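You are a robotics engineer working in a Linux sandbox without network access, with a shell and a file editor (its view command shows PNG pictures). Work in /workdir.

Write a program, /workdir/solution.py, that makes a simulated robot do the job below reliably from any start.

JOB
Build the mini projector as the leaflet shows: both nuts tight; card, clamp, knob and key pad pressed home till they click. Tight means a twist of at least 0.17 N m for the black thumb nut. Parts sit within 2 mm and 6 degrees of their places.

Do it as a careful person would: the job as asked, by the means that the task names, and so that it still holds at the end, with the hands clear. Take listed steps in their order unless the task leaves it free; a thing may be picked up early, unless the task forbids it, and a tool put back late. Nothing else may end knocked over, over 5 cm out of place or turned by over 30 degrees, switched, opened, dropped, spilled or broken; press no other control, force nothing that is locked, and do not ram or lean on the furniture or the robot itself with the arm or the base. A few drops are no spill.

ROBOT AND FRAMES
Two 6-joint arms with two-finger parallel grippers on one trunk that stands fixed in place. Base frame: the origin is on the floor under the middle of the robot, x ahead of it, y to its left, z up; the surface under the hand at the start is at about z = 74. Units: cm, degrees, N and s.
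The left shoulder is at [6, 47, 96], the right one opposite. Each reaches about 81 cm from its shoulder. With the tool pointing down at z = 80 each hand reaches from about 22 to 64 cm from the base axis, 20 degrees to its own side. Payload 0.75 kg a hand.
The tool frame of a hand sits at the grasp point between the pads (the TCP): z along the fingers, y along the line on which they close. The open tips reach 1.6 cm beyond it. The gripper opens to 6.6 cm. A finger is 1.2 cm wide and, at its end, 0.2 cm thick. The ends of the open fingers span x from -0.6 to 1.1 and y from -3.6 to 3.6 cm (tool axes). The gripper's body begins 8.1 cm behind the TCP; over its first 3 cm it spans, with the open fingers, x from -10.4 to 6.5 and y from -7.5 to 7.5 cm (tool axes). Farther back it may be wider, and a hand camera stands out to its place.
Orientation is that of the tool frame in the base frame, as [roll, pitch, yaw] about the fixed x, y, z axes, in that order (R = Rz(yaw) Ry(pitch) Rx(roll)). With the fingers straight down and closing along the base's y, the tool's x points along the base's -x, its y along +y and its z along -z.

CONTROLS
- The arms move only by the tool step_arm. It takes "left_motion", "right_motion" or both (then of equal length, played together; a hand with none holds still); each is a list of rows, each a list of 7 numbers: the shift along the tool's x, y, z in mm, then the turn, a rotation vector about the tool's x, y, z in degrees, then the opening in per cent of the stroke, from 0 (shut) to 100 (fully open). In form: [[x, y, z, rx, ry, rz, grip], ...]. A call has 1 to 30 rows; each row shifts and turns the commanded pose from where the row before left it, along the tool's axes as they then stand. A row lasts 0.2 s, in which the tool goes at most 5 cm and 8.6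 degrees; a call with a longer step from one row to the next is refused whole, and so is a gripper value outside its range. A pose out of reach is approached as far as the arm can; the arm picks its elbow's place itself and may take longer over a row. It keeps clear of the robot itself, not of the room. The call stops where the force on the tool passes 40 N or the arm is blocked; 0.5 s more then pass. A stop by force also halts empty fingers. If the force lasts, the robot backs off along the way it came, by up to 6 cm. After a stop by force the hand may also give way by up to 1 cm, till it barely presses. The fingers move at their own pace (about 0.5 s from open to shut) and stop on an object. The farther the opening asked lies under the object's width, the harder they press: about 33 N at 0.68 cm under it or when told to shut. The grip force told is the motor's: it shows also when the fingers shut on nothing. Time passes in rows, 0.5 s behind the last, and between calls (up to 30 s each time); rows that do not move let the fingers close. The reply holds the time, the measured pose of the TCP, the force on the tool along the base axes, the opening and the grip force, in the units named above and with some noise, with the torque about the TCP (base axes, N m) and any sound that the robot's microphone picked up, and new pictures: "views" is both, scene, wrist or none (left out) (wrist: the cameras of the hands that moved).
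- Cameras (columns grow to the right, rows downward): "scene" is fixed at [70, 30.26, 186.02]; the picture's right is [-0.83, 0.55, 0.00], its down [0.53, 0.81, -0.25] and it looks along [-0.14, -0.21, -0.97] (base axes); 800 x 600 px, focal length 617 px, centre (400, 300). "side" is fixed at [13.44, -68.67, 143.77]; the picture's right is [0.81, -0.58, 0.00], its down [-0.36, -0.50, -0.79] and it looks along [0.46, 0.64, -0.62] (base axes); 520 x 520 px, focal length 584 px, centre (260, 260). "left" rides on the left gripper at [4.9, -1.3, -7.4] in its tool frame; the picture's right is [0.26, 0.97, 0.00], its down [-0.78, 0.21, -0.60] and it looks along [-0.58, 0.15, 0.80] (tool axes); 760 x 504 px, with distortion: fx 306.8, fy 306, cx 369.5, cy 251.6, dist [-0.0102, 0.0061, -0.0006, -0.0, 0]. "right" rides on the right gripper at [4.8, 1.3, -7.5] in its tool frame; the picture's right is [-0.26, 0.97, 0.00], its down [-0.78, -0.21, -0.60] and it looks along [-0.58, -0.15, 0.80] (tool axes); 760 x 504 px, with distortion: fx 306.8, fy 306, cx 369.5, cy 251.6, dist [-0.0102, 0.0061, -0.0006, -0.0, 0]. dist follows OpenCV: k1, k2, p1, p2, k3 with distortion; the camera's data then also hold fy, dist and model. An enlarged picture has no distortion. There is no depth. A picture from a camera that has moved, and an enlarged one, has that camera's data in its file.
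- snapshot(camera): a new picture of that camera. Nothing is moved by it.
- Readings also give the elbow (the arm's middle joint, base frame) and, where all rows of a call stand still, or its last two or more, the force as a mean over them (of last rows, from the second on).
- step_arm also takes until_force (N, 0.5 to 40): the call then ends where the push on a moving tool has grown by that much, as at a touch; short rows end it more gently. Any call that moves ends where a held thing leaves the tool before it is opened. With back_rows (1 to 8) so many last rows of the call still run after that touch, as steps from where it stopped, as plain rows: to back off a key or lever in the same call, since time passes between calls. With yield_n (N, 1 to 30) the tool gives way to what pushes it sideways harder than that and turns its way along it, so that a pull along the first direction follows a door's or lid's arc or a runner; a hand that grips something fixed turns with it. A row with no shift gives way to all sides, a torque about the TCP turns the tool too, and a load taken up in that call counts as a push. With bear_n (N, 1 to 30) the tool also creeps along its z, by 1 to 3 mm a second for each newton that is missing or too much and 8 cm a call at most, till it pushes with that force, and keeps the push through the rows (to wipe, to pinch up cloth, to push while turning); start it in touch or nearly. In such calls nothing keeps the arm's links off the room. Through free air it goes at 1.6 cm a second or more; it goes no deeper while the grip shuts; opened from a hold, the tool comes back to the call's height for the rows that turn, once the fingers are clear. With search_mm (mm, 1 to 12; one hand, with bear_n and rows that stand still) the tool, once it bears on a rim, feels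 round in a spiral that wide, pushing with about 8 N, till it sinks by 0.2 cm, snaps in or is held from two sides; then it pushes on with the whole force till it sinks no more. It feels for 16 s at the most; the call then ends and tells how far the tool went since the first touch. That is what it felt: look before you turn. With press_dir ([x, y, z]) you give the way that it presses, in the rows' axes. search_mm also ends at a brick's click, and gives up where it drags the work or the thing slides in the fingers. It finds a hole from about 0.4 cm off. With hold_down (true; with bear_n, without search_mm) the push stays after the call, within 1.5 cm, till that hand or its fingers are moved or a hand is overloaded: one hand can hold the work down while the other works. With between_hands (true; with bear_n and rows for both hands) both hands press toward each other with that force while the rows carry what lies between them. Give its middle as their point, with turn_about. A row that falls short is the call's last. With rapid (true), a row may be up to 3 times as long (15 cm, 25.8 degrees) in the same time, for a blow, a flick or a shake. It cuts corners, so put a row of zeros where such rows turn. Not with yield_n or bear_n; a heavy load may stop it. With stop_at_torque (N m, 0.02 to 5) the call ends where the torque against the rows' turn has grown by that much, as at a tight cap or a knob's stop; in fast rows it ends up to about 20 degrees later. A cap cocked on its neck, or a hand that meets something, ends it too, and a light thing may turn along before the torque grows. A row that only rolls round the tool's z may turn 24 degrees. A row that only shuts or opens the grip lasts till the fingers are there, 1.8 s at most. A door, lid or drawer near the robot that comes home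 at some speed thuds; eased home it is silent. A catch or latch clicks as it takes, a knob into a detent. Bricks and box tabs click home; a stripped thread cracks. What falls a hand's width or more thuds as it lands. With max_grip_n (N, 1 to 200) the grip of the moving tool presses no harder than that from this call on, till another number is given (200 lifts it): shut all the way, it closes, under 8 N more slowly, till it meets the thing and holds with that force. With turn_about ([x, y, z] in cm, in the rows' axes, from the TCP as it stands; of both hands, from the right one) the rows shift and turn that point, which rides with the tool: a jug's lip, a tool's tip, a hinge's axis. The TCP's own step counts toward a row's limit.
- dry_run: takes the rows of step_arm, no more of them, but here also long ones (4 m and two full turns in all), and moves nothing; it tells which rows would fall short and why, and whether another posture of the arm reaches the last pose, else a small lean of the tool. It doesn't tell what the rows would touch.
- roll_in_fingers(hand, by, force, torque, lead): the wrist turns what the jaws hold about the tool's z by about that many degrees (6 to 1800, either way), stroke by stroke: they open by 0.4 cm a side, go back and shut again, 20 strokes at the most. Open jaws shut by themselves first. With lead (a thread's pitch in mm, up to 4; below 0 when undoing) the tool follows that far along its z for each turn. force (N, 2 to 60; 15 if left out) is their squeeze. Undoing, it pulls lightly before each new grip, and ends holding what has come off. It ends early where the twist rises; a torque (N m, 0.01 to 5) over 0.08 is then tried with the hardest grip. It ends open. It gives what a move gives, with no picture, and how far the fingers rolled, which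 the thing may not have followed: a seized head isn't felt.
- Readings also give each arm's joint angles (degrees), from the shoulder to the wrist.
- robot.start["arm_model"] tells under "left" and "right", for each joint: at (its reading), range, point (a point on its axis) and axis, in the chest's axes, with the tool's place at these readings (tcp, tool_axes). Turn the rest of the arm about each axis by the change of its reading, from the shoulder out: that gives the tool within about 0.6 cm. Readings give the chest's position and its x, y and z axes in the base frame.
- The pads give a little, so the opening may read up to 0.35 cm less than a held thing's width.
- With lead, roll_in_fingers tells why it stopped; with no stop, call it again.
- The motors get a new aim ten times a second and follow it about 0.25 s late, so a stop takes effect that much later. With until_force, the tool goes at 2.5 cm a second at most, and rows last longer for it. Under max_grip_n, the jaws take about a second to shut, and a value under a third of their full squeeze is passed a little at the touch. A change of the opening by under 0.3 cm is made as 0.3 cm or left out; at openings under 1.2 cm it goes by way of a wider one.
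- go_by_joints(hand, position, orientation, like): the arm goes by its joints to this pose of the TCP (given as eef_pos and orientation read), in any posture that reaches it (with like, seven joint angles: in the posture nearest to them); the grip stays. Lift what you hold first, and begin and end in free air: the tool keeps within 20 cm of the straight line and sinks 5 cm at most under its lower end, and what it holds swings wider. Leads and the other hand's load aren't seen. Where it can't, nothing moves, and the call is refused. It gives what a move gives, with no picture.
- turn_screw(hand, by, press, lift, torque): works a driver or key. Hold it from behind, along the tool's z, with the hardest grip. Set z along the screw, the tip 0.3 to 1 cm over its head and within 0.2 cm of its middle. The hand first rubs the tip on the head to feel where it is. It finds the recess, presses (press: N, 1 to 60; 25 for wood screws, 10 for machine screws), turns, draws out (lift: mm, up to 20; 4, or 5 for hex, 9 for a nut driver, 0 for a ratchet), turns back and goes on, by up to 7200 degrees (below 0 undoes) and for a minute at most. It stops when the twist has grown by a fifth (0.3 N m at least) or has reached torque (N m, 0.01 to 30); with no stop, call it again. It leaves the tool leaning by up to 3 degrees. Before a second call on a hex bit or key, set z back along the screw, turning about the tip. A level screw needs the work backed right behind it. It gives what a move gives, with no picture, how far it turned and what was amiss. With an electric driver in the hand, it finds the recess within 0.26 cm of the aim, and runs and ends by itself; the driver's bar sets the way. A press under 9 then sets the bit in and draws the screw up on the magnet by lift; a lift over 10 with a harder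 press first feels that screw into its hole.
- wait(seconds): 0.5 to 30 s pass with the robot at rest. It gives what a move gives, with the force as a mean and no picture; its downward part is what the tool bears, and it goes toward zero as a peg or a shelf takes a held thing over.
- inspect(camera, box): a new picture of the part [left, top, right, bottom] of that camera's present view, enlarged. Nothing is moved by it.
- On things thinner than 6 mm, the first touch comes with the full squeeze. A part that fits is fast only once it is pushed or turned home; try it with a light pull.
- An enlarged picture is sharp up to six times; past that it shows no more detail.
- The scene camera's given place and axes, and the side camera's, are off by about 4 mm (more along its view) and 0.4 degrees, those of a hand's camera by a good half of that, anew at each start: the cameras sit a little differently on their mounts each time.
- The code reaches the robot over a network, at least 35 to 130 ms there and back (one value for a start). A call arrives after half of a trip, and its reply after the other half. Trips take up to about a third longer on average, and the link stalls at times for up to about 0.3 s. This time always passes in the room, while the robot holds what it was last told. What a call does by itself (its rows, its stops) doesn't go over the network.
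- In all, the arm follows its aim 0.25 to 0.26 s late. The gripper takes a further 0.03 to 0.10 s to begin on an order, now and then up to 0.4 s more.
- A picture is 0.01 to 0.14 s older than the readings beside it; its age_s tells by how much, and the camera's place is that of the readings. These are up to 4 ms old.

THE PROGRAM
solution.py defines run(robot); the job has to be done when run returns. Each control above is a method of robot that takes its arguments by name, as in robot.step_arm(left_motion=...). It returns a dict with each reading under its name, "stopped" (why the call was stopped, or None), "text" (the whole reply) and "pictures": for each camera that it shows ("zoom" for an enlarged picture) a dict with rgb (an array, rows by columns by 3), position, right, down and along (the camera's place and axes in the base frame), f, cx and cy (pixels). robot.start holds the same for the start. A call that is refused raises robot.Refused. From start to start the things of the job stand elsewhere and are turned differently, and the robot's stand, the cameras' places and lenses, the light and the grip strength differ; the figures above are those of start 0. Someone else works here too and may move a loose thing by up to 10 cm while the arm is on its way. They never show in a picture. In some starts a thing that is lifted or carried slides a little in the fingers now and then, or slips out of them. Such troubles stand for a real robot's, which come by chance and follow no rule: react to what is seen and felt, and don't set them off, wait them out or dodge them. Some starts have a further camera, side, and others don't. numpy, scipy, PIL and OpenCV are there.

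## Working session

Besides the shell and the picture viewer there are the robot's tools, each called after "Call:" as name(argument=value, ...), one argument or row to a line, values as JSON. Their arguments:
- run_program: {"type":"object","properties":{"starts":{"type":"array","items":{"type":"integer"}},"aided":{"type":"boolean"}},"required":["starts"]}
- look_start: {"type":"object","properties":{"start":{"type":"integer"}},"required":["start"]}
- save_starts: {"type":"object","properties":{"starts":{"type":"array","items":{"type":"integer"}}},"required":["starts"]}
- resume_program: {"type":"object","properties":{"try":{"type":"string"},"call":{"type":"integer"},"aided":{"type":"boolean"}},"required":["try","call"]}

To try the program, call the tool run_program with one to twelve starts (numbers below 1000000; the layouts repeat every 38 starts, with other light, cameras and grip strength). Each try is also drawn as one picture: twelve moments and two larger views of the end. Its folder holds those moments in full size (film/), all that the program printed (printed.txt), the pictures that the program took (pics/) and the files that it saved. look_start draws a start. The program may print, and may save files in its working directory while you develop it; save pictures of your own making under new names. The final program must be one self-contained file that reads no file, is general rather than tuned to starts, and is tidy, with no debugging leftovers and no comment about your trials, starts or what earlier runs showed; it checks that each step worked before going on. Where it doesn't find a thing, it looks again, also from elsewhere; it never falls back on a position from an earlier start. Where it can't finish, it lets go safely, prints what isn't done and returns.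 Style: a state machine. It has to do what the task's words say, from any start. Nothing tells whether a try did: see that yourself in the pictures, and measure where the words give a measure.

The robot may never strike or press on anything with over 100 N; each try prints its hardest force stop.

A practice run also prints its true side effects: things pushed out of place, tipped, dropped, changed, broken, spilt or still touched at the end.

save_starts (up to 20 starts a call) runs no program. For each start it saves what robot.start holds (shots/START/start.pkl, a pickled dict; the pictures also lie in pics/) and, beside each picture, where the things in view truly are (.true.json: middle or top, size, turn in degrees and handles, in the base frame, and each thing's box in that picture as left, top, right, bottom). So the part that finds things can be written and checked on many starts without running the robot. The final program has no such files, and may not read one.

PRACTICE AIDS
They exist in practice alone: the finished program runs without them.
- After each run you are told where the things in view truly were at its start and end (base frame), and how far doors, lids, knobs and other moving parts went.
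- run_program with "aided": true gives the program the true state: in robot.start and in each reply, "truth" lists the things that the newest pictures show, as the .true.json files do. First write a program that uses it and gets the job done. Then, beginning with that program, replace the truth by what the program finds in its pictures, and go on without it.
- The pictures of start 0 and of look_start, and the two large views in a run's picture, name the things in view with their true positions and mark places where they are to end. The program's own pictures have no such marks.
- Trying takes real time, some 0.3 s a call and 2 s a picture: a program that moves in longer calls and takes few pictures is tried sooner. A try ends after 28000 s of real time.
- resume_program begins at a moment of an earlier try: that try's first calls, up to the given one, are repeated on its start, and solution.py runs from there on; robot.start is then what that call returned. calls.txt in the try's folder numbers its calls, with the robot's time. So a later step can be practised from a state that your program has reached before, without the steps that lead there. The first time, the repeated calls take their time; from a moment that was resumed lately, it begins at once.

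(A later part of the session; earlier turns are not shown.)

```bash
cd /workdir; cat src/40_vision.py src/45_match.py
```

```text
# ---------------------------------------------------------------- pictures and model fitting

class View:
    """A distortion-free picture and the frame of its camera (x right, y down, z ahead)."""

    def __init__(self, picture, camera):
        self.rgb = np.ascontiguousarray(picture["rgb"][..., :3])
        self.f = float(picture["f"])
        self.centre = np.array([picture["cx"], picture["cy"]], float) - 0.5
        self.size = np.array(self.rgb.shape[1::-1])
        self.camera, self.levels = camera, {}

    @property
    def pose(self):
        return self.camera.pose

    def pixels(self, local):
        return local[..., :2] / np.maximum(local[..., 2:], 0.05) * self.f + self.centre

    def project(self, points):
        return self.pixels(apply(inv(self.pose), points))

    def inside(self, uv, margin=2):
        return ((uv >= margin) & (uv <= self.size - 1 - margin)).all(-1)

    def on_plane(self, uv, z):
        """Where the rays of these pixels meet a level plane."""
        uv = np.asarray(uv, float)
        rays = np.concatenate([(uv - self.centre) / self.f, np.ones(uv.shape[:-1] + (1,))], -1) @ self.pose[:3, :3].T
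        return self.pose[:3, 3] + rays * ((z - self.pose[2, 3]) / np.minimum(rays[..., 2:], -1e-3))

    def scale_at(self, point):
        """Pixels to the centimetre at this place."""
        return self.f / max(1.0, apply(inv(self.pose), point)[2])

    def shrunk(self, factor):
        rgb = cv2.resize(self.rgb, None, fx=factor, fy=factor, interpolation=cv2.INTER_AREA)
        cx, cy = (self.centre + 0.5) * factor
        return View({"rgb": rgb, "f": self.f * factor, "cx": cx, "cy": cy}, self.camera)

    def tones(self, blur):
        """The picture's log colours, smoothed by so many pixels."""
        blur = round(blur * 2) / 2
        if blur not in self.levels:
            self.levels[blur] = tone(cv2.GaussianBlur(self.rgb.astype(np.float32), (0, 0), blur))
        return self.levels[blur]

    def cloth(self):
        """The tone that the blue table cloth has in this picture."""
        some = self.tones(1.0)[::3, ::3]
        blue = (some[..., 1] < -0.2) & (some[..., 2] < 0.1 - 0.25 * some[..., 1])
        return np.median(some[blue], axis=0) if blue.mean() > 0.03 else tone(CLOTH)

    def departure(self):
        return self.tones(0.5) - self.cloth

    def lookup(self, uv, blur):
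        flat = uv.reshape(len(uv), -1, 2).astype(np.float32)
        found = cv2.remap(self.tones(blur), flat, None, cv2.INTER_LINEAR, borderMode=cv2.BORDER_REPLICATE)
        return found.reshape(uv.shape[:-1] + (3,))


def camera_pose(picture):
    u, _, v = np.linalg.svd(np.array([picture["right"], picture["down"], picture["along"]], float).T)
    T = shift(*picture["position"])
    T[:3, :3] = u @ v
    return T


HUE, TINT, SHADE = 0.25, 1, 1
TONE_AXES = np.array([[0.45, 0.45, 0.45], [0.9, 0.0, -0.9], [-0.55, 1.1, -0.55]], np.float32)


def tone(rgb):
    """Lightness and two colour opponents, on a log scale so that light and colour cast are offsets."""
    logs = np.log(np.asarray(rgb, np.float32) + 10)
    return cv2.transform(logs, TONE_AXES) if logs.ndim == 3 else logs @ TONE_AXES.T


def cast(view, items, uv):
    """What the pixels would show of the (shape, pose) items: item index or -1, face, depth, colour."""
    rays = np.c_[(uv - view.centre) / view.f, np.ones(len(uv))].astype(np.float32)
    depth, owner, face = np.full(len(uv), np.inf, np.float32), np.full(len(uv), -1), np.zeros(len(uv), int)
    if not len(uv):
        return owner, face, depth, np.zeros((0, 3))
    u, v = np.ascontiguousarray(uv.T)
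    to_camera = inv(view.pose)
    for k, (shape, pose) in enumerate(items):
        T = to_camera @ pose
        local = apply(T, shape.vertices)
        corners, starts = view.pixels(local), shape.vertex_start[:-1]
        lows, highs = np.minimum.reduceat(corners, starts), np.maximum.reduceat(corners, starts)
        seen = (np.maximum.reduceat(local[:, 2], starts) > 0.1) & (lows < uv.max(0)).all(1) & (highs > uv.min(0)).all(1)
        normals = (shape.planes[:, :3] @ T[:3, :3].T).astype(np.float32)
        outside = (shape.planes[:, 3] - normals @ T[:3, 3]).astype(np.float32)
        for s in np.flatnonzero(seen):
            index = np.flatnonzero((u >= lows[s, 0]) & (u <= highs[s, 0]) & (v >= lows[s, 1]) & (v <= highs[s, 1]))
            if not len(index):
                continue
            a, b = shape.face_start[s], shape.face_start[s + 1]
            slope = normals[a:b] @ rays[index].T
            reach = -outside[a:b, None] / np.where(slope == 0, 1e-9, slope)
            entry = np.where(slope < 0, reach, -np.inf)
            near = entry.max(0)
            hit = (near < np.where(slope < 0, np.inf, reach).min(0)) & (near > 0) & (near < depth[index] - 1e-3)
            index = index[hit]
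            depth[index], owner[index], face[index] = near[hit], k, a + entry[:, hit].argmax(0)
    colour = np.tile(np.array(CLOTH, float), (len(uv), 1))
    for k, (shape, pose) in enumerate(items):
        faces = face[owner == k]
        colour[owner == k] = shape.colours[faces] * (0.68 + 0.32 * shape.planes[faces, :3] @ pose[2, :3])[:, None]
    return owner, face, depth, colour


class Outline:
    """The edges of a posed shape that a view should show, with the colour step expected across each."""

    def __init__(self, view, shape, pose, others, limit, side=1.3, only=None):
        T = inv(view.pose) @ pose
        facing = ((inv(T)[:3, 3] - shape.samples)[:, None] * shape.normals).sum(2) > 0
        local = apply(T, shape.samples)
        uv = view.pixels(local)
        wanted = np.where(shape.smooth, facing[:, 0] != facing[:, 1], facing.any(1))
        if only is not None:
            wanted &= only(shape.samples)
        index = np.flatnonzero(wanted & (local[:, 2] > 1) & view.inside(uv, 3))
        index = index[thin(len(index), 3 * limit)]
        local, uv = local[index], uv[index]
        run = view.pixels(local + 0.01 * shape.tangents[index] @ T[:3, :3].T) - uv
        normal = unit(run[:, ::-1] * [1, -1])
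        owner, face, _, colour = cast(view, [(shape, pose)] + others, np.vstack([uv - side * normal, uv + side * normal]))
        solid = np.digitize(face, shape.face_start).reshape(2, -1)
        own = (owner == 0).reshape(2, -1) & (solid == np.digitize(shape.links[index, 2], shape.face_start))
        tones = tone(colour).reshape(2, -1, 3)
        trust = np.ones((len(uv), 3), np.float32)
        trust[:, 0] = 1 / np.hypot(1, np.linalg.norm((tones[1] - tones[0])[:, 1:], axis=1) / SHADE)
        step = (tones[1] - tones[0]) * trust
        strength = np.linalg.norm(step, axis=1)
        lengthwise = np.linalg.norm(run, axis=1) * local[:, 2] / view.f > 0.002
        keep = np.flatnonzero(own.any(0) & (strength > 0.1) & lengthwise)
        keep = keep[thin(len(keep), limit)]
        self.view, self.index, self.uv, self.normal = view, index[keep], uv[keep], normal[keep]
        self.step, self.strength = unit(step[keep]).astype(np.float32), strength[keep]
        self.trust, self.hues = trust[keep, None], tones[:, keep, None, 1:]
        self.fussy = own[:, keep, None] / (HUE + TINT * (self.hues ** 2).sum(-1))
        self.weight = np.clip(self.strength / 0.4, 0.3, 1.5)
        self.scale = view.f / local[keep, 2]
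        axes = view.pose[:3, :3].T
        slide = (axes[None, :2] - (local[keep, :2] / local[keep, 2:])[:, :, None] * axes[2]) * self.scale[:, None, None]
        lever = (shape.samples[self.index] - shape.centre) @ pose[:3, :3].T
        self.motion = np.concatenate([slide, np.cross(lever[:, None], slide)], 2)

    def response(self, uv, blur):
        """How well the picture shows each edge at its places uv (edges x places x 2), from 0 to 1."""
        reach = self.normal[:, None] * (0.5 + blur)
        sides = np.array([self.view.lookup(uv - reach, blur), self.view.lookup(uv + reach, blur)])
        seen, wrong = (sides[1] - sides[0]) * self.trust, (sides[..., 1:] - self.hues) ** 2
        wrong = ((wrong[..., 0] + wrong[..., 1]) * self.fussy).max(0)
        agree = np.maximum(np.einsum("nkc,nc->nk", seen, self.step), 0)
        agree *= agree ** 2 / (np.einsum("nkc,nkc->nk", seen, seen) + 1e-6)
        return agree ** 2 / (agree ** 2 + (0.03 + 0.2 * self.strength[:, None]) ** 2) / (1 + wrong ** 2), agree


def thin(count, limit):
    return np.arange(count) if count <= limit else np.sort(np.random.default_rng(0).choice(count, limit, False))


def nudged(shape, pose, delta):
    """The pose shifted, and turned about the shape's centre, in the frame's own axes."""
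    centre = apply(pose, shape.centre)
    return shift(*centre) @ from_twist(delta) @ shift(*-centre) @ pose


def offset(shape, start, pose):
    centre = apply(start, shape.centre)
    return to_twist(shift(*-centre) @ pose @ inv(start) @ shift(*centre))


def spread(move, rise, tilt, spin):
    """Covariance of a pose from its deviations: level and upright in cm, tilt and spin in degrees."""
    return np.diag(np.square([move, move, rise, tilt * DEG, tilt * DEG, spin * DEG]))


def rough_poses(view, shape, pose, cov, others, count, only=None):
    """The few best alignments found by an annealed search through the prior."""
    edges = Outline(view, shape, pose, others, 160, only=only)
    if len(edges.uv) < 8:
        return []
    root = np.linalg.cholesky(cov)
    motion = (edges.motion @ root).astype(np.float32)
    cells = 20
    cell = max(1.0, 3.0 * np.sqrt((motion ** 2).sum(2)).max(1).mean() / cells)
    grid = np.stack(np.meshgrid(*[np.arange(-cells, cells + 1)] * 2), -1).reshape(-1, 2).astype(np.float32) * cell
    places = edges.uv[:, None].astype(np.float32) + grid
    width = 2 * cells + 1
    patch = (edges.response(places, max(1.0, 0.5 * cell))[0] * (edges.weight / edges.weight.sum())[:, None])
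    patch = patch.reshape(-1, width).astype(np.float32)
    wide = cv2.blur(cv2.dilate(patch, np.ones((3, 3), np.uint8)), (3, 3))
    base = (np.arange(len(motion)) * width * width).astype(np.int32)
    steps_u, steps_v = motion[:, 0].T / cell, motion[:, 1].T / cell

    def rate(trials, table):
        u = np.clip(trials @ steps_u + (cells + 0.5), 0, width - 1).astype(np.int32)
        v = np.clip(trials @ steps_v + (cells + 0.5), 0, width - 1).astype(np.int32)
        return table.ravel().take(base + v * width + u).sum(1) - 0.004 * (trials ** 2).sum(1)

    rng = np.random.default_rng(1)
    metric = np.einsum("nia,nib->ab", motion, motion) / len(motion) / cell ** 2
    trials = (rng.standard_normal((2500, 6)) * 1.25).astype(np.float32)
    trials[0] = 0
    for size, table, kept in ((None, wide, 40), (1.5, wide, 16), (0.9, patch, 8), (0.5, patch, count)):
        if size:
            jitter = np.linalg.cholesky(np.linalg.inv(metric / size ** 2 + 4 * np.eye(6)))
            copies = np.repeat(trials, 1000 // len(trials), 0)
            trials = np.vstack([trials, copies + rng.standard_normal(copies.shape) @ jitter.T]).astype(np.float32)
        scores = rate(trials, table)
        best = []
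        while len(best) < kept and scores.max() > -1:
            best.append((scores.max(), trials[scores.argmax()]))
            apart = trials - best[-1][1]
            scores[((apart @ metric) * apart).sum(1) < 9] = -1
        trials = np.array([t for _, t in best])
    return [nudged(shape, pose, root @ t) for score, t in best if score > 0.72 * best[0][0]]


class Fit:
    """A fitted pose with its covariance, the prior it began from, and a merit: about the share of edges found."""

    def __init__(self, pose, cov=None, start=None, prior=None, merit=0.0):
        self.pose, self.cov, self.start, self.prior, self.merit = pose, cov, start, prior, merit


def edge_matches(edges, reach):
    """Candidate places along each edge's normal and how strongly the picture supports them."""
    pitch = max(0.5, reach / 12)
    steps = np.arange(-reach, reach + 0.01, pitch)
    level, raw = edges.response(edges.uv[:, None] + steps[None, :, None] * edges.normal[:, None], max(1.0, pitch))
    before, middle, after = raw[:, :-2], raw[:, 1:-1], raw[:, 2:]
    peak = (middle >= before) & (middle > after)
    fine = 0.5 * (before - after) / np.minimum(before - 2 * middle + after, -1e-6)
    return steps[1:-1] + pitch * np.where(peak, fine, 0), level[:, 1:-1] * peak


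def refine(view, shape, pose, start, cov, others, reaches, limit=400, only=None):
    """Robust least squares on the edges, with the prior (start, cov)."""
    prior = np.linalg.inv(cov)
    for reach in reaches:
        edges = Outline(view, shape, pose, others, limit, only=only)
        if len(edges.uv) < 8:
            return Fit(pose)
        places, support = edge_matches(edges, reach)
        rows = np.einsum("ni,nia->na", edges.normal, edges.motion)
        weight, slack = edges.weight, 0.7 + 0.008 * edges.scale
        drift, delta = offset(shape, start, pose), np.zeros(6)
        for width in np.geomspace(max(reach / 2.5, 1.0), max(reach / 8, 0.5), 7):
            sigma = np.maximum(width, slack)
            error = places - (rows @ delta)[:, None]
            odds = support * np.exp(-0.5 * (error / sigma[:, None]) ** 2)
            total = odds.sum(1)
            w = weight * total / (total + 0.15) / sigma ** 2 * min(1.0, 100 / len(rows))
            info = (rows.T * w) @ rows + prior
            pull = (odds * error).sum(1) / (total + 1e-9)
            delta = delta + np.linalg.solve(info, rows.T @ (w * pull) - prior @ (drift + delta))
        pose = nudged(shape, pose, delta)
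    drift = offset(shape, start, pose)
    quality = float((weight * odds.max(1)).sum() / weight.sum())
    return Fit(pose, np.linalg.inv(info), start, cov, quality * len(rows) / (len(rows) + 10) - 0.002 * drift @ prior @ drift)


def fit(view, shape, start, cov, others=(), riders=(), count=3, only=None):
    """Aligns a shape with the view. Others stay where they are; riders move with the shape."""
    def context(pose):
        return list(others) + [(s, pose @ T) for s, T in riders]

    rough = rough_poses(view, shape, start, cov, context(start), count, only)
    tried = [refine(view, shape, T, start, cov, context(T), (9,), 200, only) for T in rough]
    if not tried:
        return Fit(start)
    best = max(tried, key=lambda f: f.merit)
    return refine(view, shape, best.pose, start, cov, context(best.pose), (6, 3.5), only=only)


# ---------------------------------------------------------------- telling things from the cloth and from each other

def squash(departure):
    """Colour departures pressed into the unit ball, with shade counting for little."""
    departure = departure * np.array([0.22, 1, 1], np.float32)
    return departure / np.sqrt((departure ** 2).sum(-1, keepdims=True) + 0.09)


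def silhouette(view, items, margin=0):
    mask = np.zeros(view.rgb.shape[:2], np.uint8)
    for shape, pose in items:
        local = apply(inv(view.pose) @ pose, shape.vertices)
        uv = np.clip(view.pixels(local), -2e4, 2e4).astype(np.int32)
        for a, b in zip(shape.vertex_start, shape.vertex_start[1:]):
            if local[a:b, 2].min() > 0.3:
                cv2.fillConvexPoly(mask, cv2.convexHull(uv[a:b]), 1)
    return cv2.dilate(mask, np.ones((2 * margin + 1,) * 2, np.uint8)) > 0


def table_outline(view):
    """The corners, in the base frame, of as much of the table as the view shows."""
    cloth = (np.linalg.norm(view.departure[..., 1:], axis=2) < 0.16).astype(np.uint8)
    cloth = cv2.morphologyEx(cloth, cv2.MORPH_OPEN, np.ones((7, 7), np.uint8))
    _, labels, stats, _ = cv2.connectedComponentsWithStats(cloth)
    wide = 1 + np.flatnonzero(stats[1:, 4] >= 0.15 * stats[1:, 4].max(initial=1))
    rows, columns = np.nonzero(np.isin(labels, wide)[::2, ::2])
    points = view.on_plane(2.0 * np.c_[columns, rows], TABLE)[:, :2]
    return points[np.abs(points - (50, 0)).max(1) < 80]


def pixel_grid(low, high):
    return np.stack(np.meshgrid(np.arange(low[0], high[0]), np.arange(low[1], high[1])), -1).astype(float)


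class Matcher:
    """Slides drawings of posed shapes over the free part of a view."""

    def __init__(self, view, free):
        self.view, self.pad = view, int(view.size.max() // 3)
        self.seen = squash(view.departure) * free[..., None]
        signal = np.dstack([2 * self.seen, -1.0 * free]).astype(np.float32)
        self.signal = np.pad(signal, ((self.pad,) * 2, (self.pad,) * 2, (0, 0)))

    def slide(self, parts, pose, reach):
        """The best pose within reach (pixels) and how much of the picture the parts explain there."""
        view, items = self.view, [(shape, pose @ T) for shape, T in parts]
        corners = np.vstack([view.project(apply(T, shape.vertices)) for shape, T in items])
        low = np.maximum(np.floor(corners.min(0)).astype(int), reach - self.pad)
        high = np.minimum(np.ceil(corners.max(0)).astype(int) + 1, view.size + self.pad - reach)
        if (high <= low).any():
            return 0.0, pose
        grid = pixel_grid(low, high)
        drawing = squash(tone(cast(view, items, grid.reshape(-1, 2))[3]) - tone(CLOTH)).reshape(grid.shape[:2] + (3,))
        drawing = np.dstack([drawing, (drawing ** 2).sum(2)]).astype(np.float32)
        (left, top), (right, bottom) = low + self.pad - reach, high + self.pad + reach
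        _, gain, _, step = cv2.minMaxLoc(cv2.matchTemplate(self.signal[top:bottom, left:right], drawing, cv2.TM_CCORR))
        centre = apply(pose, parts[0][0].centre)
        return gain, shift(*view.on_plane(view.project(centre) + step - reach, centre[2]) - centre) @ pose


def likeness(view, shape, pose, others):
    """How well the picture's colours agree with the shape's, from 0 to 1."""
    corners = view.project(apply(pose, shape.vertices))
    uv = np.random.default_rng(0).uniform(corners.min(0), corners.max(0), (900, 2))
    uv = uv[view.inside(uv)]
    owner, _, _, colour = cast(view, [(shape, pose)] + others, uv)
    columns, rows = np.round(uv[owner == 0]).astype(int).T
    if len(rows) < 10:
        return 0.0
    error = squash(view.departure[rows, columns]) - squash(tone(colour[owner == 0]) - tone(CLOTH))
    return float(np.exp(-(error ** 2).sum(1) / 0.25).mean())
```

```bash
cd /workdir; cat src/30_parts.py; cat dev/notes.py; cat dev/ed.py
```

```text
# ---------------------------------------------------------------- the kit, measured in cm

CLOTH = (70, 105, 135)
GREY, DARK, STEEL, WHITE = (105, 105, 108), (42, 42, 44), (165, 165, 165), (210, 210, 205)
PINK, YELLOW = (190, 115, 125), (220, 185, 48)
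FLOOR, RIM, LEAD = 0.8, 1.6, (0.12, 0.12)
POSTS = ((8.3, 5.0), (-8.3, -5.0))
LID = 4.5
TIP, TIP_MIDDLE, FULL_OPENING = 1.6, 0.36, 6.6
PINCH = np.array([TIP_MIDDLE, 0.0, TIP - 0.15])


def plate_guides(T, slots, half):
    """Two grooved uprights that take plates at these places along x."""
    solids = []
    for side in (T, T @ turn(2, 180)):
        solids.append(wall(half, 0.315, (slots[0] - 0.7, slots[-1] + 0.7), (FLOOR, 2.4), LEAD, GREY).moved(side @ turn(2, 90)))
        for x, s in itertools.product(slots, (1, -1)):
            rib = wall(0.385, 0.315, sorted((s * (half - 0.5), s * half)), (FLOOR, 2.4), LEAD, GREY)
            solids.append(rib.moved(side @ shift(x) @ turn(2, 90 - 90 * s)))
    return solids


def saddle(T, z, colour):
    """A bar with two horns that holds the lens barrel; z gives its foot, its top and the horns' top."""
    horn = Solid([(x, s * y, h) for x, y, h in ((1.535, 0.3, z[0]), (1.93, 0.3, z[0]), (1.93, 0.3, z[2]),
                                                (1.535, 0.3, z[2] - 0.2), (1.7, 0.3, z[2])) for s in (1, -1)], colour)
    return [box(1.535, 0.3, z[:2], colour).moved(T), horn.moved(T), horn.moved(T @ turn(2, 180))]


def posts():
    solids = []
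    for x, y in POSTS:
        solids += [disc(0.43, (FLOOR, 5.9), GREY, x, y, 16), lathe([(0.3, 5.9), (0.3, 6.98), (0.2, 7.1)], STEEL, x, y, 14)]
    return solids


def chassis():
    solids = [box(9.1, 5.8, (0, FLOOR), (71, 71, 73))]
    for T in (np.eye(4), turn(2, 180)):
        solids += [box(9.5, (5.82, 6.2), (0, RIM), GREY).moved(T), box((9.12, 9.5), 5.82, (0, RIM), GREY).moved(T)]
    for x, y, half_x, half_y, top in ((-7.7, 2.4, 1.035, 2.535, 1.8), (-4.74, 2.4, 1.335, 2.535, 1.5),
                                      (3.7, -2.1, 0.335, 0.635, 1.7), (7.9, -2.1, 0.335, 0.635, 1.7),
                                      (1.3, -3.5, 1.135, 1.535, 1.5), (-6.6, -3.3, 0.635, 2.035, 2.0)):
        solids += pocket(shift(x, y), half_x, half_y, 0.275, (FLOOR, top), LEAD, GREY)
    solids += plate_guides(shift(-0.3, 2.4), (-2.1, -0.7, 0.7, 2.1), 2.535)
    solids += plate_guides(shift(5.8, 2.4) @ turn(2, 45), (0,), 2.835)
    for y in (-3.475, -4.715):
        solids += saddle(shift(5.8, y), (FLOOR, 1.9, 3.4), GREY)
    for x, y in ((-4.8, -4.9), (-1.0, -2.6)):
        solids += [disc(0.45, (FLOOR, 1.3), GREY, x, y, 16), lathe([(0.2, 1.3), (0.2, 1.95), (0.11, 2.1)], GREY, x, y, 10)]
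    solids += [disc(0.3, (FLOOR, 1.3), GREY, x, y, 14) for x, y in ((-4.8, -2.1), (-1.0, -4.9))]
    return solids + posts()


def lamp():
    metal = (165, 168, 175)
    solids = [box(1, 2.5, (0, 0.35), metal), box((0.52, 0.9), 2.49, (0.35, 4.4), metal),
              box((0.52, 0.9), 1.19, (4.4, 4.41), YELLOW), box((0.9, 0.95), 1.0, (1.33, 3.33), WHITE),
              box((0.9, 0.98), 0.6, (1.73, 2.93), YELLOW), box((-0.85, 0.52), 2.38, (0.35, 3.6), (55, 57, 62), True)]
    return solids + [box((-1, 0.52), 0.1, (0.35, 4.4), metal).moved(shift(0, 0.597 * i)) for i in range(-4, 5)]


def funnel():
    horn = [(x, s * y, 2.35 + t * z) for x, y, z in ((0.81, 2.22, 1.79), (-1.3, 0.91, 0.92)) for s in (1, -1) for t in (1, -1)]
    return [box(1.3, 2.5, (0, 0.27), DARK), box((0.81, 1.28), 2.48, (0.27, 4.4), DARK), Solid(horn, (190, 195, 200)),
            box((1.28, 1.29), 2.02, (0.63, 4.07), WHITE)]


def board():
    solids = [box(2.4, 1.9, (0, 0.19), (40, 105, 55)), box(1.0, (-1.5, 0.1), (0.19, 1.97), (190, 190, 192))]
    solids += pocket(shift(-0.4, 1.1), 1.125, 0.325, 0.26, (0.19, 0.905), LEAD, (200, 195, 175))
    chips = (((-2.05, -1.35), (-0.7, 0.1)), ((1.3, 2.1), (-1.3, -0.5)), ((1.4, 2.0), (-0.16, 0.08)))
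    return solids + [box(x, y, (0.19, 0.27), DARK) for x, y in chips]


def speaker():
    return [box(1.1, 1.5, (0, 2.11), DARK), disc(0.965, (2.11, 2.2), (195, 195, 190), sides=24)]


def tile(half_x, half_y, height, radius, colour):
    """An upright slab with rounded corners."""
    arc = [(half_y - radius + radius * math.cos(a), height / 2 - radius + radius * math.sin(a)) for a in np.radians((0, 45, 90))]
    return Solid([(s * half_x, t * y, height / 2 + u * z) for y, z in arc
                  for s, t, u in itertools.product((1, -1), repeat=3)], colour)


def card():
    return [box(1.1, 0.3, (0, 2.6), (175, 42, 42)), box(0.73, 0.33, (1.05, 2.15), (140, 135, 140)), box(0.93, 0.305, (0.02, 0.5), (140, 105, 40))]


def plate(rim, pane, half=2.5):
    return [tile(0.35, half, 4.4, 0.2, rim), box(0.355, half - 0.5, (0.55, 3.85), pane, True)]


def fan():
    return [tile(0.6, 2.0, 4.0, 0.3, (52, 52, 52))]


def lens():
    black, glass = (62, 62, 64), (85, 80, 150)
    rings = ((1.465, (-1.81, 3.1), black, False), (1.79, (0.37, 0.81), (175, 140, 50), False), (1.775, (0.36, 0.82), black, False),
             (1.76, (-3.1, -1.81), black, False), (1.2, (3.1, 3.11), glass, True), (1.25, (-3.11, -3.1), glass, True))
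    return [disc(r, span, colour, sides=32, ghost=ghost).moved(shift(z=1.75) @ turn(0, -90)) for r, span, colour, ghost in rings]


def clamp():
    return [box(2.4, 0.6, (4.2, 4.8), YELLOW)] + [box(x, 0.6, (0, 4.2), YELLOW) for x in ((1.8, 2.4), (-2.4, -1.8))]


def cover():
    black = (50, 50, 52)
    solids = [box(9.5, 6.2, (0, LID), WHITE), box(3.52, 0.64, (6.1, 6.9), black)]
    solids += [box(x, 0.64, (LID, 6.1), black) for x in ((2.64, 3.52), (-3.52, -2.64))]
    solids += pocket(shift(-3.0, 3.9), 1.94, 0.945, 0.245, (LID, LID + 0.5), LEAD, black)
    solids += [disc(0.33, (LID, LID + 0.005), DARK, x, y, 14) for x, y in POSTS]
    return solids + [lathe([(0.3, LID), (0.3, LID + 0.8), (0.2, LID + 0.9)], STEEL, 5.8, -3.4, 14)]


def projector():
    return [box(9.5, 6.2, (0, RIM), GREY)] + [solid.moved(shift(z=RIM)) for solid in cover()] + posts()[1::2]


def nut():
    return [disc(1.06, (0.4, 1.2), (58, 58, 60), sides=28), disc(0.75, (0, 0.4), DARK, sides=20),
            disc(0.34, (1.2, 1.205), (25, 33, 42), sides=16)]


def keypad():
    return [box(1.9, 0.91, (0, 1.45), (120, 120, 122))] + [disc(0.415, (1.45, 1.57), DARK, x, 0, 16) for x in (-1.2, 0, 1.2)]


def knob():
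    return [lathe([(1.36, 0), (1.36, 1.32), (1.23, 1.45)], (60, 135, 130), sides=28)]


def rack():
    solids = [box(12.2, 4.0, (0, 0.6), PINK)]
    for x, half_x, half_y in ((-10, 0.35, 2.5), (-6, 0.35, 2.5), (-2, 0.35, 2.8), (2, 0.35, 2.5), (6, 0.35, 2.5), (10, 0.6, 2)):
        solids += pocket(shift(x), half_x + 0.07, half_y + 0.07, 0.4, (0.6, 1.88), LEAD, PINK)
    return solids


def card_stand():
    return [box(2.4, 1.8, (0, 0.5), PINK)] + pocket(np.eye(4), 1.17, 0.38, 0.4, (0.5, 1.28), LEAD, PINK)


def cradle():
    return [box(2.8, 3.0, (0, 0.39), PINK)] + [s for y in (-1.41, 1.19) for s in saddle(shift(0, y), (0.39, 0.92, 1.94), PINK)]


def leaflet():
    return [box((0, 0.15), 21.6, (0, 28), (205, 200, 190)).moved(turn(1, 31))]


def platform():
    return [box((-20, 18.2), 61.5, (TABLE + 1, 84.3), (60, 60, 62), True)] + [
        disc(7.5, (84.3, 102), DARK, 6, y, 8, True) for y in (47, -47)]


def fingers(opening, sweep=0.0):
    """The two fingers in the tool frame, with the room they sweep while opening farther."""
    def section(side, z, x, outer):
        return [(a, side * (opening / 2 + b), z) for a in x for b in (0.09 * (TIP - z), outer + sweep / 2)]

    solids = []
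    for side in (1, -1):
        waist = section(side, -2.0, (-1.373, 1.565), 1.737)
        root = section(side, -5.0, (-2.8, 2.3), 2.65) + section(side, -7.5, (-2.0, 2.05), 2.65)
        bulge = disc(1.0, sorted((side * (opening / 2 + 0.55), side * (opening / 2 + 2.65))), DARK, sides=12, ghost=True)
        solids += [Solid(section(side, TIP, (-0.143, 0.855), 0.109) + waist, DARK), Solid(waist + root, DARK, True),
                   bulge.moved(shift(1.93, 0, -4.85) @ turn(0, -90))]
    return solids


PALM = Shape([box(*spans, DARK, True) for spans in (((-2.2, 3.0), 7.6, (-10, -7.6)), ((3.0, 7.0), 3.5, (-10, -6.6)),
                                                    ((-10.4, -2), 4.0, (-13.5, -8.1)), (4, 4, (-23, -10)))], 0.25)
UPPER_LINK = Shape([box((-4, 9), 5, (-4, 34), DARK, True)], 0.5)
FORE_LINK = Shape([box((-3, 33), 4.5, 4, DARK, True)], 0.5)
PLATFORM = Shape(platform(), 0.4)


@functools.lru_cache(maxsize=None)
def jaws(opening, sweep=0.0):
    return Shape(fingers(opening, sweep))


# ---------------------------------------------------------------- the catalogue

HALF_TURN = (np.eye(4), turn(2, 180))
ROUND = tuple(turn(2, angle) for angle in range(0, 360, 30))
SIDES = (np.eye(4), turn(0, 90), turn(0, -90), turn(1, 90), turn(1, -90), turn(0, 180))


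class Kind:
    """A sort of thing. Twins are the turns that leave it the same, pinches are (closing axis, middle, width, cost),
    usual counts the sides it is met lying on, and sites are the (kind, pose) places of a holder."""

    def __init__(self, solids, twins=(np.eye(4),), pinches=(), usual=1, sites=(), spacing=0.12):
        self.shape, self.twins, self.pinches, self.usual, self.sites = Shape(solids, spacing), twins, pinches, usual, sites
        self.large, self.rests = self.shape.radius > 8, []
        for side in SIDES[:1] if self.large or sites else SIDES:
            if not any(np.allclose((side @ twin)[2, :3], rest[2, :3]) for twin in twins for rest in self.rests):
                centre, lowest = apply(side, self.shape.centre), apply(side, self.shape.vertices)[:, 2].min()
                self.rests.append(shift(-centre[0], -centre[1], TABLE - lowest) @ side)


def plate_kind(rim, pane, half=2.5):
    return Kind(plate(rim, pane, half), HALF_TURN, [(1, (0, 0, 3.4), 2 * half, 0), (0, (0, 0, 3.7), 0.7, 0.6),
                                                    (1, (0, 0, 2.2), 2 * half, 1.0), (2, (0, 0, 2.2), 4.4, 1.5)])


def block_pinches(x, y, z, height):
    return [(0, (0, 0, height), x, 0), (1, (0, 0, height), y, 0), (2, (0, 0, z / 2), z, 1.0)]


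KINDS = {
    "leaflet": Kind(leaflet(), spacing=0.4),
    "cover": Kind(cover(), pinches=[(1, (0, 0, 6.2), 1.28, 0)]),
    "chassis": Kind(chassis(), pinches=[(1, (-0.3, -0.04, 1.55), 0.815, 0), (0, (-0.3, -0.25, 1.75), 5.6, 0.8)]),
    "projector": Kind(projector()),
    "rack": Kind(rack(), sites=[(name, shift(x, 0, 0.6)) for name, x in (
        ("blue plate", -10), ("white plate", -6), ("mirror", -2), ("orange plate", 2), ("white plate", 6))]),
    "stand": Kind(card_stand(), HALF_TURN, sites=[("card", shift(z=0.5))]),
    "cradle": Kind(cradle(), sites=[("lens", shift(z=0.67))]),
    "board": Kind(board(), pinches=[(0, (0, -0.7, 1.0), 2.0, 0), (1, (0, -0.7, 1.3), 1.6, 0.3), (0, (0, -0.7, 0.2), 4.8, 1.5),
                                    (2, (0, -0.7, 1.0), 2.0, 1.5), (0, (-0.4, 1.2, 0.75), 2.77, 1.5)]),
    "speaker": Kind(speaker(), HALF_TURN, block_pinches(2.2, 3.0, 2.2, 1.3)),
    "card": Kind(card(), HALF_TURN, [(0, (0, 0, 1.8), 2.2, 0), (1, (0, 0, 1.8), 0.6, 0.3), (2, (0, 0, 1.3), 2.6, 1.0)]),
    "funnel": Kind(funnel(), pinches=[(1, (1.0, 0, 3.2), 4.96, 0), (0, (0, 0, 2.5), 2.59, 0.8), (2, (1.0, 0, 2.2), 4.4, 1.5)]),
    "lamp": Kind(lamp(), pinches=[(1, (0, 0, 3.3), 4.98, 0), (0, (-0.05, 0, 3.6), 1.9, 0.4), (2, (0, 0, 2.2), 4.4, 1.5)]),
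    "orange plate": plate_kind((225, 130, 50), (115, 115, 105)),
    "white plate": plate_kind((215, 212, 205), (150, 140, 145)),
    "blue plate": plate_kind((55, 85, 175), (65, 45, 55)),
    "mirror": plate_kind((65, 150, 80), (160, 130, 135), 2.8),
    "fan": Kind(fan(), HALF_TURN, [(1, (0, 0, 3.0), 4.0, 0), (0, (0, 0, 3.3), 1.2, 0.5), (2, (0, 0, 2.0), 4.0, 1.0)]),
    "lens": Kind(lens(), [shift(z=1.75) @ turn(1, angle) @ shift(z=-1.75) for angle in range(0, 360, 90)],
                 [(0, (0, -1.0, 1.45), 3.0, 0), (0, (0, 1.9, 1.45), 3.0, 0.6), (0, (0, 2.7, 1.5), 3.0, 1.5), (0, (0, -2.6, 1.5), 3.5, 1.2)]),
    "clamp": Kind(clamp(), HALF_TURN, [(0, (0, 0, 3.9), 4.8, 0), (1, (0, 0, 4.35), 1.2, 0.4), (2, (0, 0, 4.5), 0.6, 0.8),
                                       (0, (0, 0, 1.0), 4.8, 2.0)] + [
        (0, (x, 0, z), 0.6, 1.5) for x in (2.1, -2.1) for z in (0.8, 2.8)], usual=2),
    "nut": Kind(nut(), ROUND, [(0, (0, 0, 0.7), 2.2, 0), (2, (0.7, 0, 0.8), 0.8, 1.5)]),
    "keypad": Kind(keypad(), HALF_TURN, block_pinches(3.8, 1.82, 1.45, 0.75)),
    "knob": Kind(knob(), ROUND, [(0, (0, 0, 0.6), 2.72, 0), (2, (0, 0, 0.7), 1.4, 1.5)]),
}
PAIRS = ("white plate", "nut")


Step = collections.namedtuple("Step", "name host seat depth finish")


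def step(name, x, y, z, depth, finish=None, yaw=0, host="chassis"):
    """A part's seat in its host's frame, and how far it slides down its guides."""
    return Step(name, host, shift(x, y, z) @ turn(2, yaw), depth, finish)


LEAFLET_STEPS = (
    step("board", -2.9, -3.5, 1.3, 0.8),
    step("speaker", 1.3, -3.5, FLOOR, 0.7),
    step("card", -0.4, 1.1, 0.19, 0.72, "click", host="board"),
    step("funnel", -4.74, 2.4, FLOOR, 0.7),
    step("lamp", -7.7, 2.4, FLOOR, 1.0),
    step("orange plate", -1.0, 2.4, FLOOR, 1.6),
    step("white plate", -2.4, 2.4, FLOOR, 1.6),
    step("white plate", 1.8, 2.4, FLOOR, 1.6),
    step("blue plate", 0.4, 2.4, FLOOR, 1.6),
    step("fan", -6.6, -3.3, FLOOR, 1.2),
    step("mirror", 5.8, 2.4, FLOOR, 1.6, yaw=45),
    step("lens", 5.8, -4.69, 1.63, 1.3),
    step("clamp", 5.8, -2.1, FLOOR, 0.9, "click"),
    step("cover", 0, 0, RIM, 1.2),
    step("nut", *POSTS[0], RIM + LID, 1.0, "screw", host="projector"),
    step("nut", *POSTS[1], RIM + LID, 1.0, "screw", host="projector"),
    step("keypad", -3.0, 3.9, RIM + LID, 0.5, "click", host="projector"),
    step("knob", 5.8, -3.4, RIM + LID, 0.9, "click", host="projector"),
)


import pickle, io, os, time as _t, traceback
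_N = [0]; _J = [None]; _SERVO = []; _T0 = _t.process_time(); _LOG = []; _VIEWS = []; _CALLS = [0]; _TRUTH = [[]]
_TN = dict(chassis='chassis', lamp='lamp', funnel='funnel', fan='fan', board='board', speaker='speaker', lens='projector lens', cover='cover', card='card', clamp='clamp', nut='nut', mirror='mirror', knob='knob', keypad='key', projector='#')
_TN.update({'white plate': 'grooved', 'orange plate': 'orange', 'blue plate': 'blue'})
import builtins as _b
_OUT = open('log.txt', 'w')
def print(*a, flush=False): _b.print(*a, file=_OUT, flush=True)
def _f(v, n=2): return '[' + ' '.join('%.*f' % (n, x) for x in np.ravel(v)) + ']'
def _opt(name, default=None): return globals().get('DEV_' + name, default)
class _Proxy:
    def __init__(s, robot, start=None): s._r = robot; s.start = start or robot.start; s.Refused = robot.Refused
    def __getattr__(s, name):
        f = getattr(s._r, name)
        def call(**k):
            r = f(**k); _CALLS[0] += 1
            if 'truth' in r and r.get('pictures'): _TRUTH[0] = r['truth']; _moved(r['truth'])
            if name not in ('inspect', 'snapshot'):
                _LOG.append((_CALLS[0], name, k, {a: b for a, b in r.items() if a not in ('pictures', 'truth')}))
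                extra = [l for l in r['text'].split('\n') if not l.startswith(('left_', 'right_', 'clock', 'chest', 'left joints', 'right joints', 'stops so far'))]
                if extra and name != 'go_by_joints': print('   TEXT c%d' % _CALLS[0], ' | '.join(extra)[:500])
            return r
        return call
def _true(t):
    c = [np.array(x['centre']) for x in _TRUTH[0] if _TN.get(t.name, '#') in x['name']]
    return min(c, key=lambda p: np.linalg.norm(p - t.centre)) if c else None
def _ref(s):
    for n, k in KINDS.items():
        if k.shape is s: return n
    for n in ('PALM', 'PLATFORM', 'UPPER_LINK', 'FORE_LINK'):
        if globals()[n] is s: return n
    return ('jaws', round(2 * np.abs(s.solids[0].points[:, 1]).min(), 2))
def _shot(tag, view, shape, pose):
    _N[0] += 1
    im = (255 * (view.rgb / 255.) ** 0.7).astype(np.uint8); w = _J[0].world
    others = [(s, T) for s, T in w.occluders(view) if s is not shape or gap(T, pose)[0] > 1.5]
    for u in Outline(view, shape, pose, others, 900).uv: cv2.circle(im, (int(round(u[0])), int(round(u[1]))), 1, (255, 0, 0) if 'card' not in tag else (0, 255, 255), -1)
    cv2.putText(im, '%d %s' % (_N[0], tag), (5, 22), 0, 0.8, (255, 255, 0), 2)
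    cv2.imwrite('o%03d.jpg' % _N[0], im[..., ::-1]); return _N[0]
class _P(pickle.Pickler):
    def persistent_id(s, o):
        if isinstance(o, _Proxy): return ('robot',)
        if isinstance(o, type) and globals().get(o.__name__) is o: return ('g', o.__name__)
        if isinstance(o, Kind): return ('k', [n for n, k in KINDS.items() if k is o][0])
        if isinstance(o, Shape) and _ref(o) in KINDS: return ('s', _ref(o))
        if isinstance(o, Step): return ('t', [i for i, x in enumerate(LEAFLET_STEPS) if x is o][0])
def _load(path, proxy):
    class U(pickle.Unpickler):
        def persistent_load(s, p): return {'robot': lambda: proxy, 'g': lambda: globals()[p[1]], 'k': lambda: KINDS[p[1]], 's': lambda: KINDS[p[1]].shape, 't': lambda: LEAFLET_STEPS[p[1]]}[p[0]]()
    return U(open(path, 'rb')).load()
def _flush():
    pickle.dump(_LOG, open('log.pkl', 'wb')); pickle.dump(_VIEWS, open('views.pkl', 'wb'))
def _keep(n, t, v, F):
    if _opt('VIEWS'):
        w = _J[0].world; same = [x for x in _VIEWS if x['id'] == id(v) and x['call'] == _CALLS[0]]
        _VIEWS.append(dict(n=n, id=id(v), call=_CALLS[0], jpg=same[0]['jpg'] if same else cv2.imencode('.jpg', v.rgb, [1, 94, cv2.IMWRITE_JPEG_SAMPLING_FACTOR, 0x111111])[1], f=v.f, centre=v.centre, camera=v.pose, name=t.name, pose=t.pose,
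                       parent=type(t.parent).__name__, doubt=w.doubt(v.camera, t, t.shape), fit=F.pose, merit=F.merit, truth=_TRUTH[0], others=[(_ref(s), T) for s, T in w.occluders(v, t)], riders=[(x.name, inv(t.pose) @ x.pose) for x in w.riders(t)]))
_LAST = {}
def _moved(truth):
    job = _J[0]
    for x in truth:
        c = np.array(x['centre']); old = _LAST.setdefault(x['name'], [])
        if old and min(np.linalg.norm(c - o) for o in old) > 0.45 and not (job and job.holding and _TN.get(job.thing.name, '#') in x['name']):
            print('   TRUTH c%d %s %s -> %s tilt %s yaw %s' % (_CALLS[0], x['name'], _f(min(old, key=lambda o: np.linalg.norm(c - o)), 1), _f(c, 1), x.get('tilt'), x.get('yaw')))
    for name in {x['name'] for x in truth}:
        if not (job and job.holding and _TN.get(job.thing.name, '#') in name): _LAST[name] = [np.array(x['centre']) for x in truth if x['name'] == name] + (_LAST[name][:3] if 'groov' in name else [])
def note(kind, *a):
    if kind != 'servo' and _SERVO: print('   servo', ' '.join(_SERVO)); _SERVO.clear()
    if kind == 'state':
        job = _J[0] = a[0]
        print('%s t=%.0f cpu=%.0f c%d' % (a[1].upper(), max(x.reply['clock'] for x in job.arms.values()), _t.process_time() - _T0, _CALLS[0]), flush=True)
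        if a[1] == 'choose' and _opt('SAVE'):
            st = job.robot.start; st = dict(st, pictures={k: dict(v, rgb=np.broadcast_to(np.uint8(0), v['rgb'].shape)) for k, v in st['pictures'].items()})
            for v in st['pictures'].values(): v['shape'] = v.pop('rgb').shape
            for x in job.arms.values(): x.reply = {k: v for k, v in x.reply.items() if k != 'pictures'}
            _P(open('s%d.pkl' % _CALLS[0], 'wb')).dump((job, st, _CALLS[0]))
        if a[1] == 'choose': _flush()
        if job.troubles > _opt('TROUBLES', 99) or _CALLS[0] > _opt('CALLS', 1600) or (job.steps and job.steps[0].name == _opt('UNTIL')): raise SystemExit
    elif kind == 'measure':
        t, v, F = a; d = offset(t.shape, t.pose, F.pose); w = _J[0].world; tr = _true(t)
        n = _shot('%s %.2f' % (t.name, F.merit), v, t.shape, F.pose)
        print('   see #%d %s %.2f d=%s %s' % (n, t.name, F.merit, _f(d[:3] * 10, 1), _f(d[3:] / DEG, 1)), '' if tr is None else 'err ' + _f(10 * (apply(F.pose, t.shape.centre) - tr), 0))
        _keep(n, t, v, F)
    elif kind == 'fingers': print('   fingers %.2f' % a[2].merit, _f(to_twist(inv(a[0].pose) @ a[2].pose)[:3]))
    elif kind == 'enter': print('   enter %s %.2f' % (a[0], a[3]), _f(a[2].pose[:2, 3], 1), round(heading(a[2].pose)))
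    elif kind == 'bench': print('   bench %.1f -> %.1f' % a)
    elif kind == 'servo': _SERVO.append(_f(a[1] * 10, 1))
    elif kind == 'plan':
        print('   plan', a[0].thing.name, ' + '.join('%s w%.1f%s lean%.0f->(%.0f,%.0f)%.0f' % (l.hand, l.grip.width, '~' if l.grip.span > l.grip.width else '', math.acos(min(1, -(a[0].thing.pose @ l.grip.pose)[2, 2])) / DEG, *l.goal[:2, 3], math.acos(min(1, -(l.goal @ l.grip.pose)[2, 2])) / DEG) for l in a[1]))
    elif kind == 'grip': print('   grip %.2f of %.2f f=%s' % (a[0].arm.opening, a[0].leg.grip.width, a[0].arm.reply[a[0].arm.hand + '_gripper_force']))
    elif kind == 'descend': print('   DOWN h %.2f of %.2f xy%s F%s %s' % (a[1], a[2], _f(a[3][:2] * 10, 1), _f(a[0].arm.force, 0), 'RIM' if a[1] > a[2] - 0.25 else ''))
    elif kind == 'rock': print('   ROCK%d h %.2f -> %.2f xy%s F%s %s' % (a[1], a[2], a[0].height(), _f(a[0].arm.miss(a[0].goal(), a[0].thing.local[:3, 3])[:2] * 10, 1), _f(a[0].arm.force, 0), 'CLICK' if 'snap' in a[0].arm.heard else ''))
    elif kind == 'audit':
        if a[1] > 4 + 0.03 * a[2]: print('   audit %s %d of %d' % (a[0].name, a[1], a[2]))
    elif kind == 'stroke': x = a[0].arm; print('   stroke %.2f twist %.2f z %.2f q6 %.0f open %.2f f %s F%s' % (a[1], x.twist, x.pose[2, 3], x.joints.read[5], x.opening, x.reply[x.hand + '_gripper_force'], _f(x.force, 0)), _f(apply(inv(x.pose) @ a[0].host.pose, a[0].step.seat[:3, 3])), (a[2] or '')[30:70])
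    elif kind == 'press': print('   press %d h %.2f F%s %s' % (a[1], a[2], _f(a[0].arm.force, 0), 'CLICK' if 'snap' in a[0].arm.heard else ''))
    elif kind == 'verify':
        t, v, snug, loose, e = a; n = _shot('%s %.2f' % (t.name, loose.merit), v, t.shape, loose.pose); _keep(n, t, v, loose)
        print('   VERIFY #%d %s snug %.2f loose %.2f %s %s' % (n, t.name, snug.merit, loose.merit, _f(e[:3] * 10, 1), _f(e[3:] / DEG, 1)))
    elif kind != 'guess': print('   ' + kind, *[_f(x) if isinstance(x, np.ndarray) else '%.2f' % x if isinstance(x, float) else x for x in a])
def run(robot):
    proxy = _Proxy(robot)
    try:
        if _opt('RESUME'):
            job, proxy.start, _CALLS[0] = _load('/workdir/runs/' + _opt('RESUME'), proxy)
            for v in proxy.start['pictures'].values(): v['rgb'] = np.zeros(v['shape'], np.uint8)
            for t in job.world.things: t.__dict__.setdefault('sought', False)
            job.__dict__.setdefault('turned', None)
            job.survey = lambda: (job.__dict__.pop('survey'), job.choose)[1]; job.survey.__name__ = 'resumed'
        else: job = Job(proxy)
        if _opt('ONLY'): job.steps = [s for s in job.steps if s.name in _opt('ONLY')]
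        if _opt('HOOK'): _opt('HOOK')(job)
        job.run()
    except SystemExit: print('dev stop')
    except Exception: print(traceback.format_exc()[-900:])
    finally: _flush()
def sub(path, old, new, count=1):
    path='/workdir/src/'+[f for f in __import__('os').listdir('/workdir/src') if f.startswith(str(path))][0] if isinstance(path,int) else path
    s=open(path).read()
    assert old in s, (path, old[:70])
    open(path,'w').write(s.replace(old,new,count))
def between(path, start, end, new):
    path='/workdir/src/'+[f for f in __import__('os').listdir('/workdir/src') if f.startswith(str(path))][0] if isinstance(path,int) else path
    s=open(path).read()
    a=s.index(start); b=s.index(end,a+1) if end else len(s)
    open(path,'w').write(s[:a]+new+s[b:])
```

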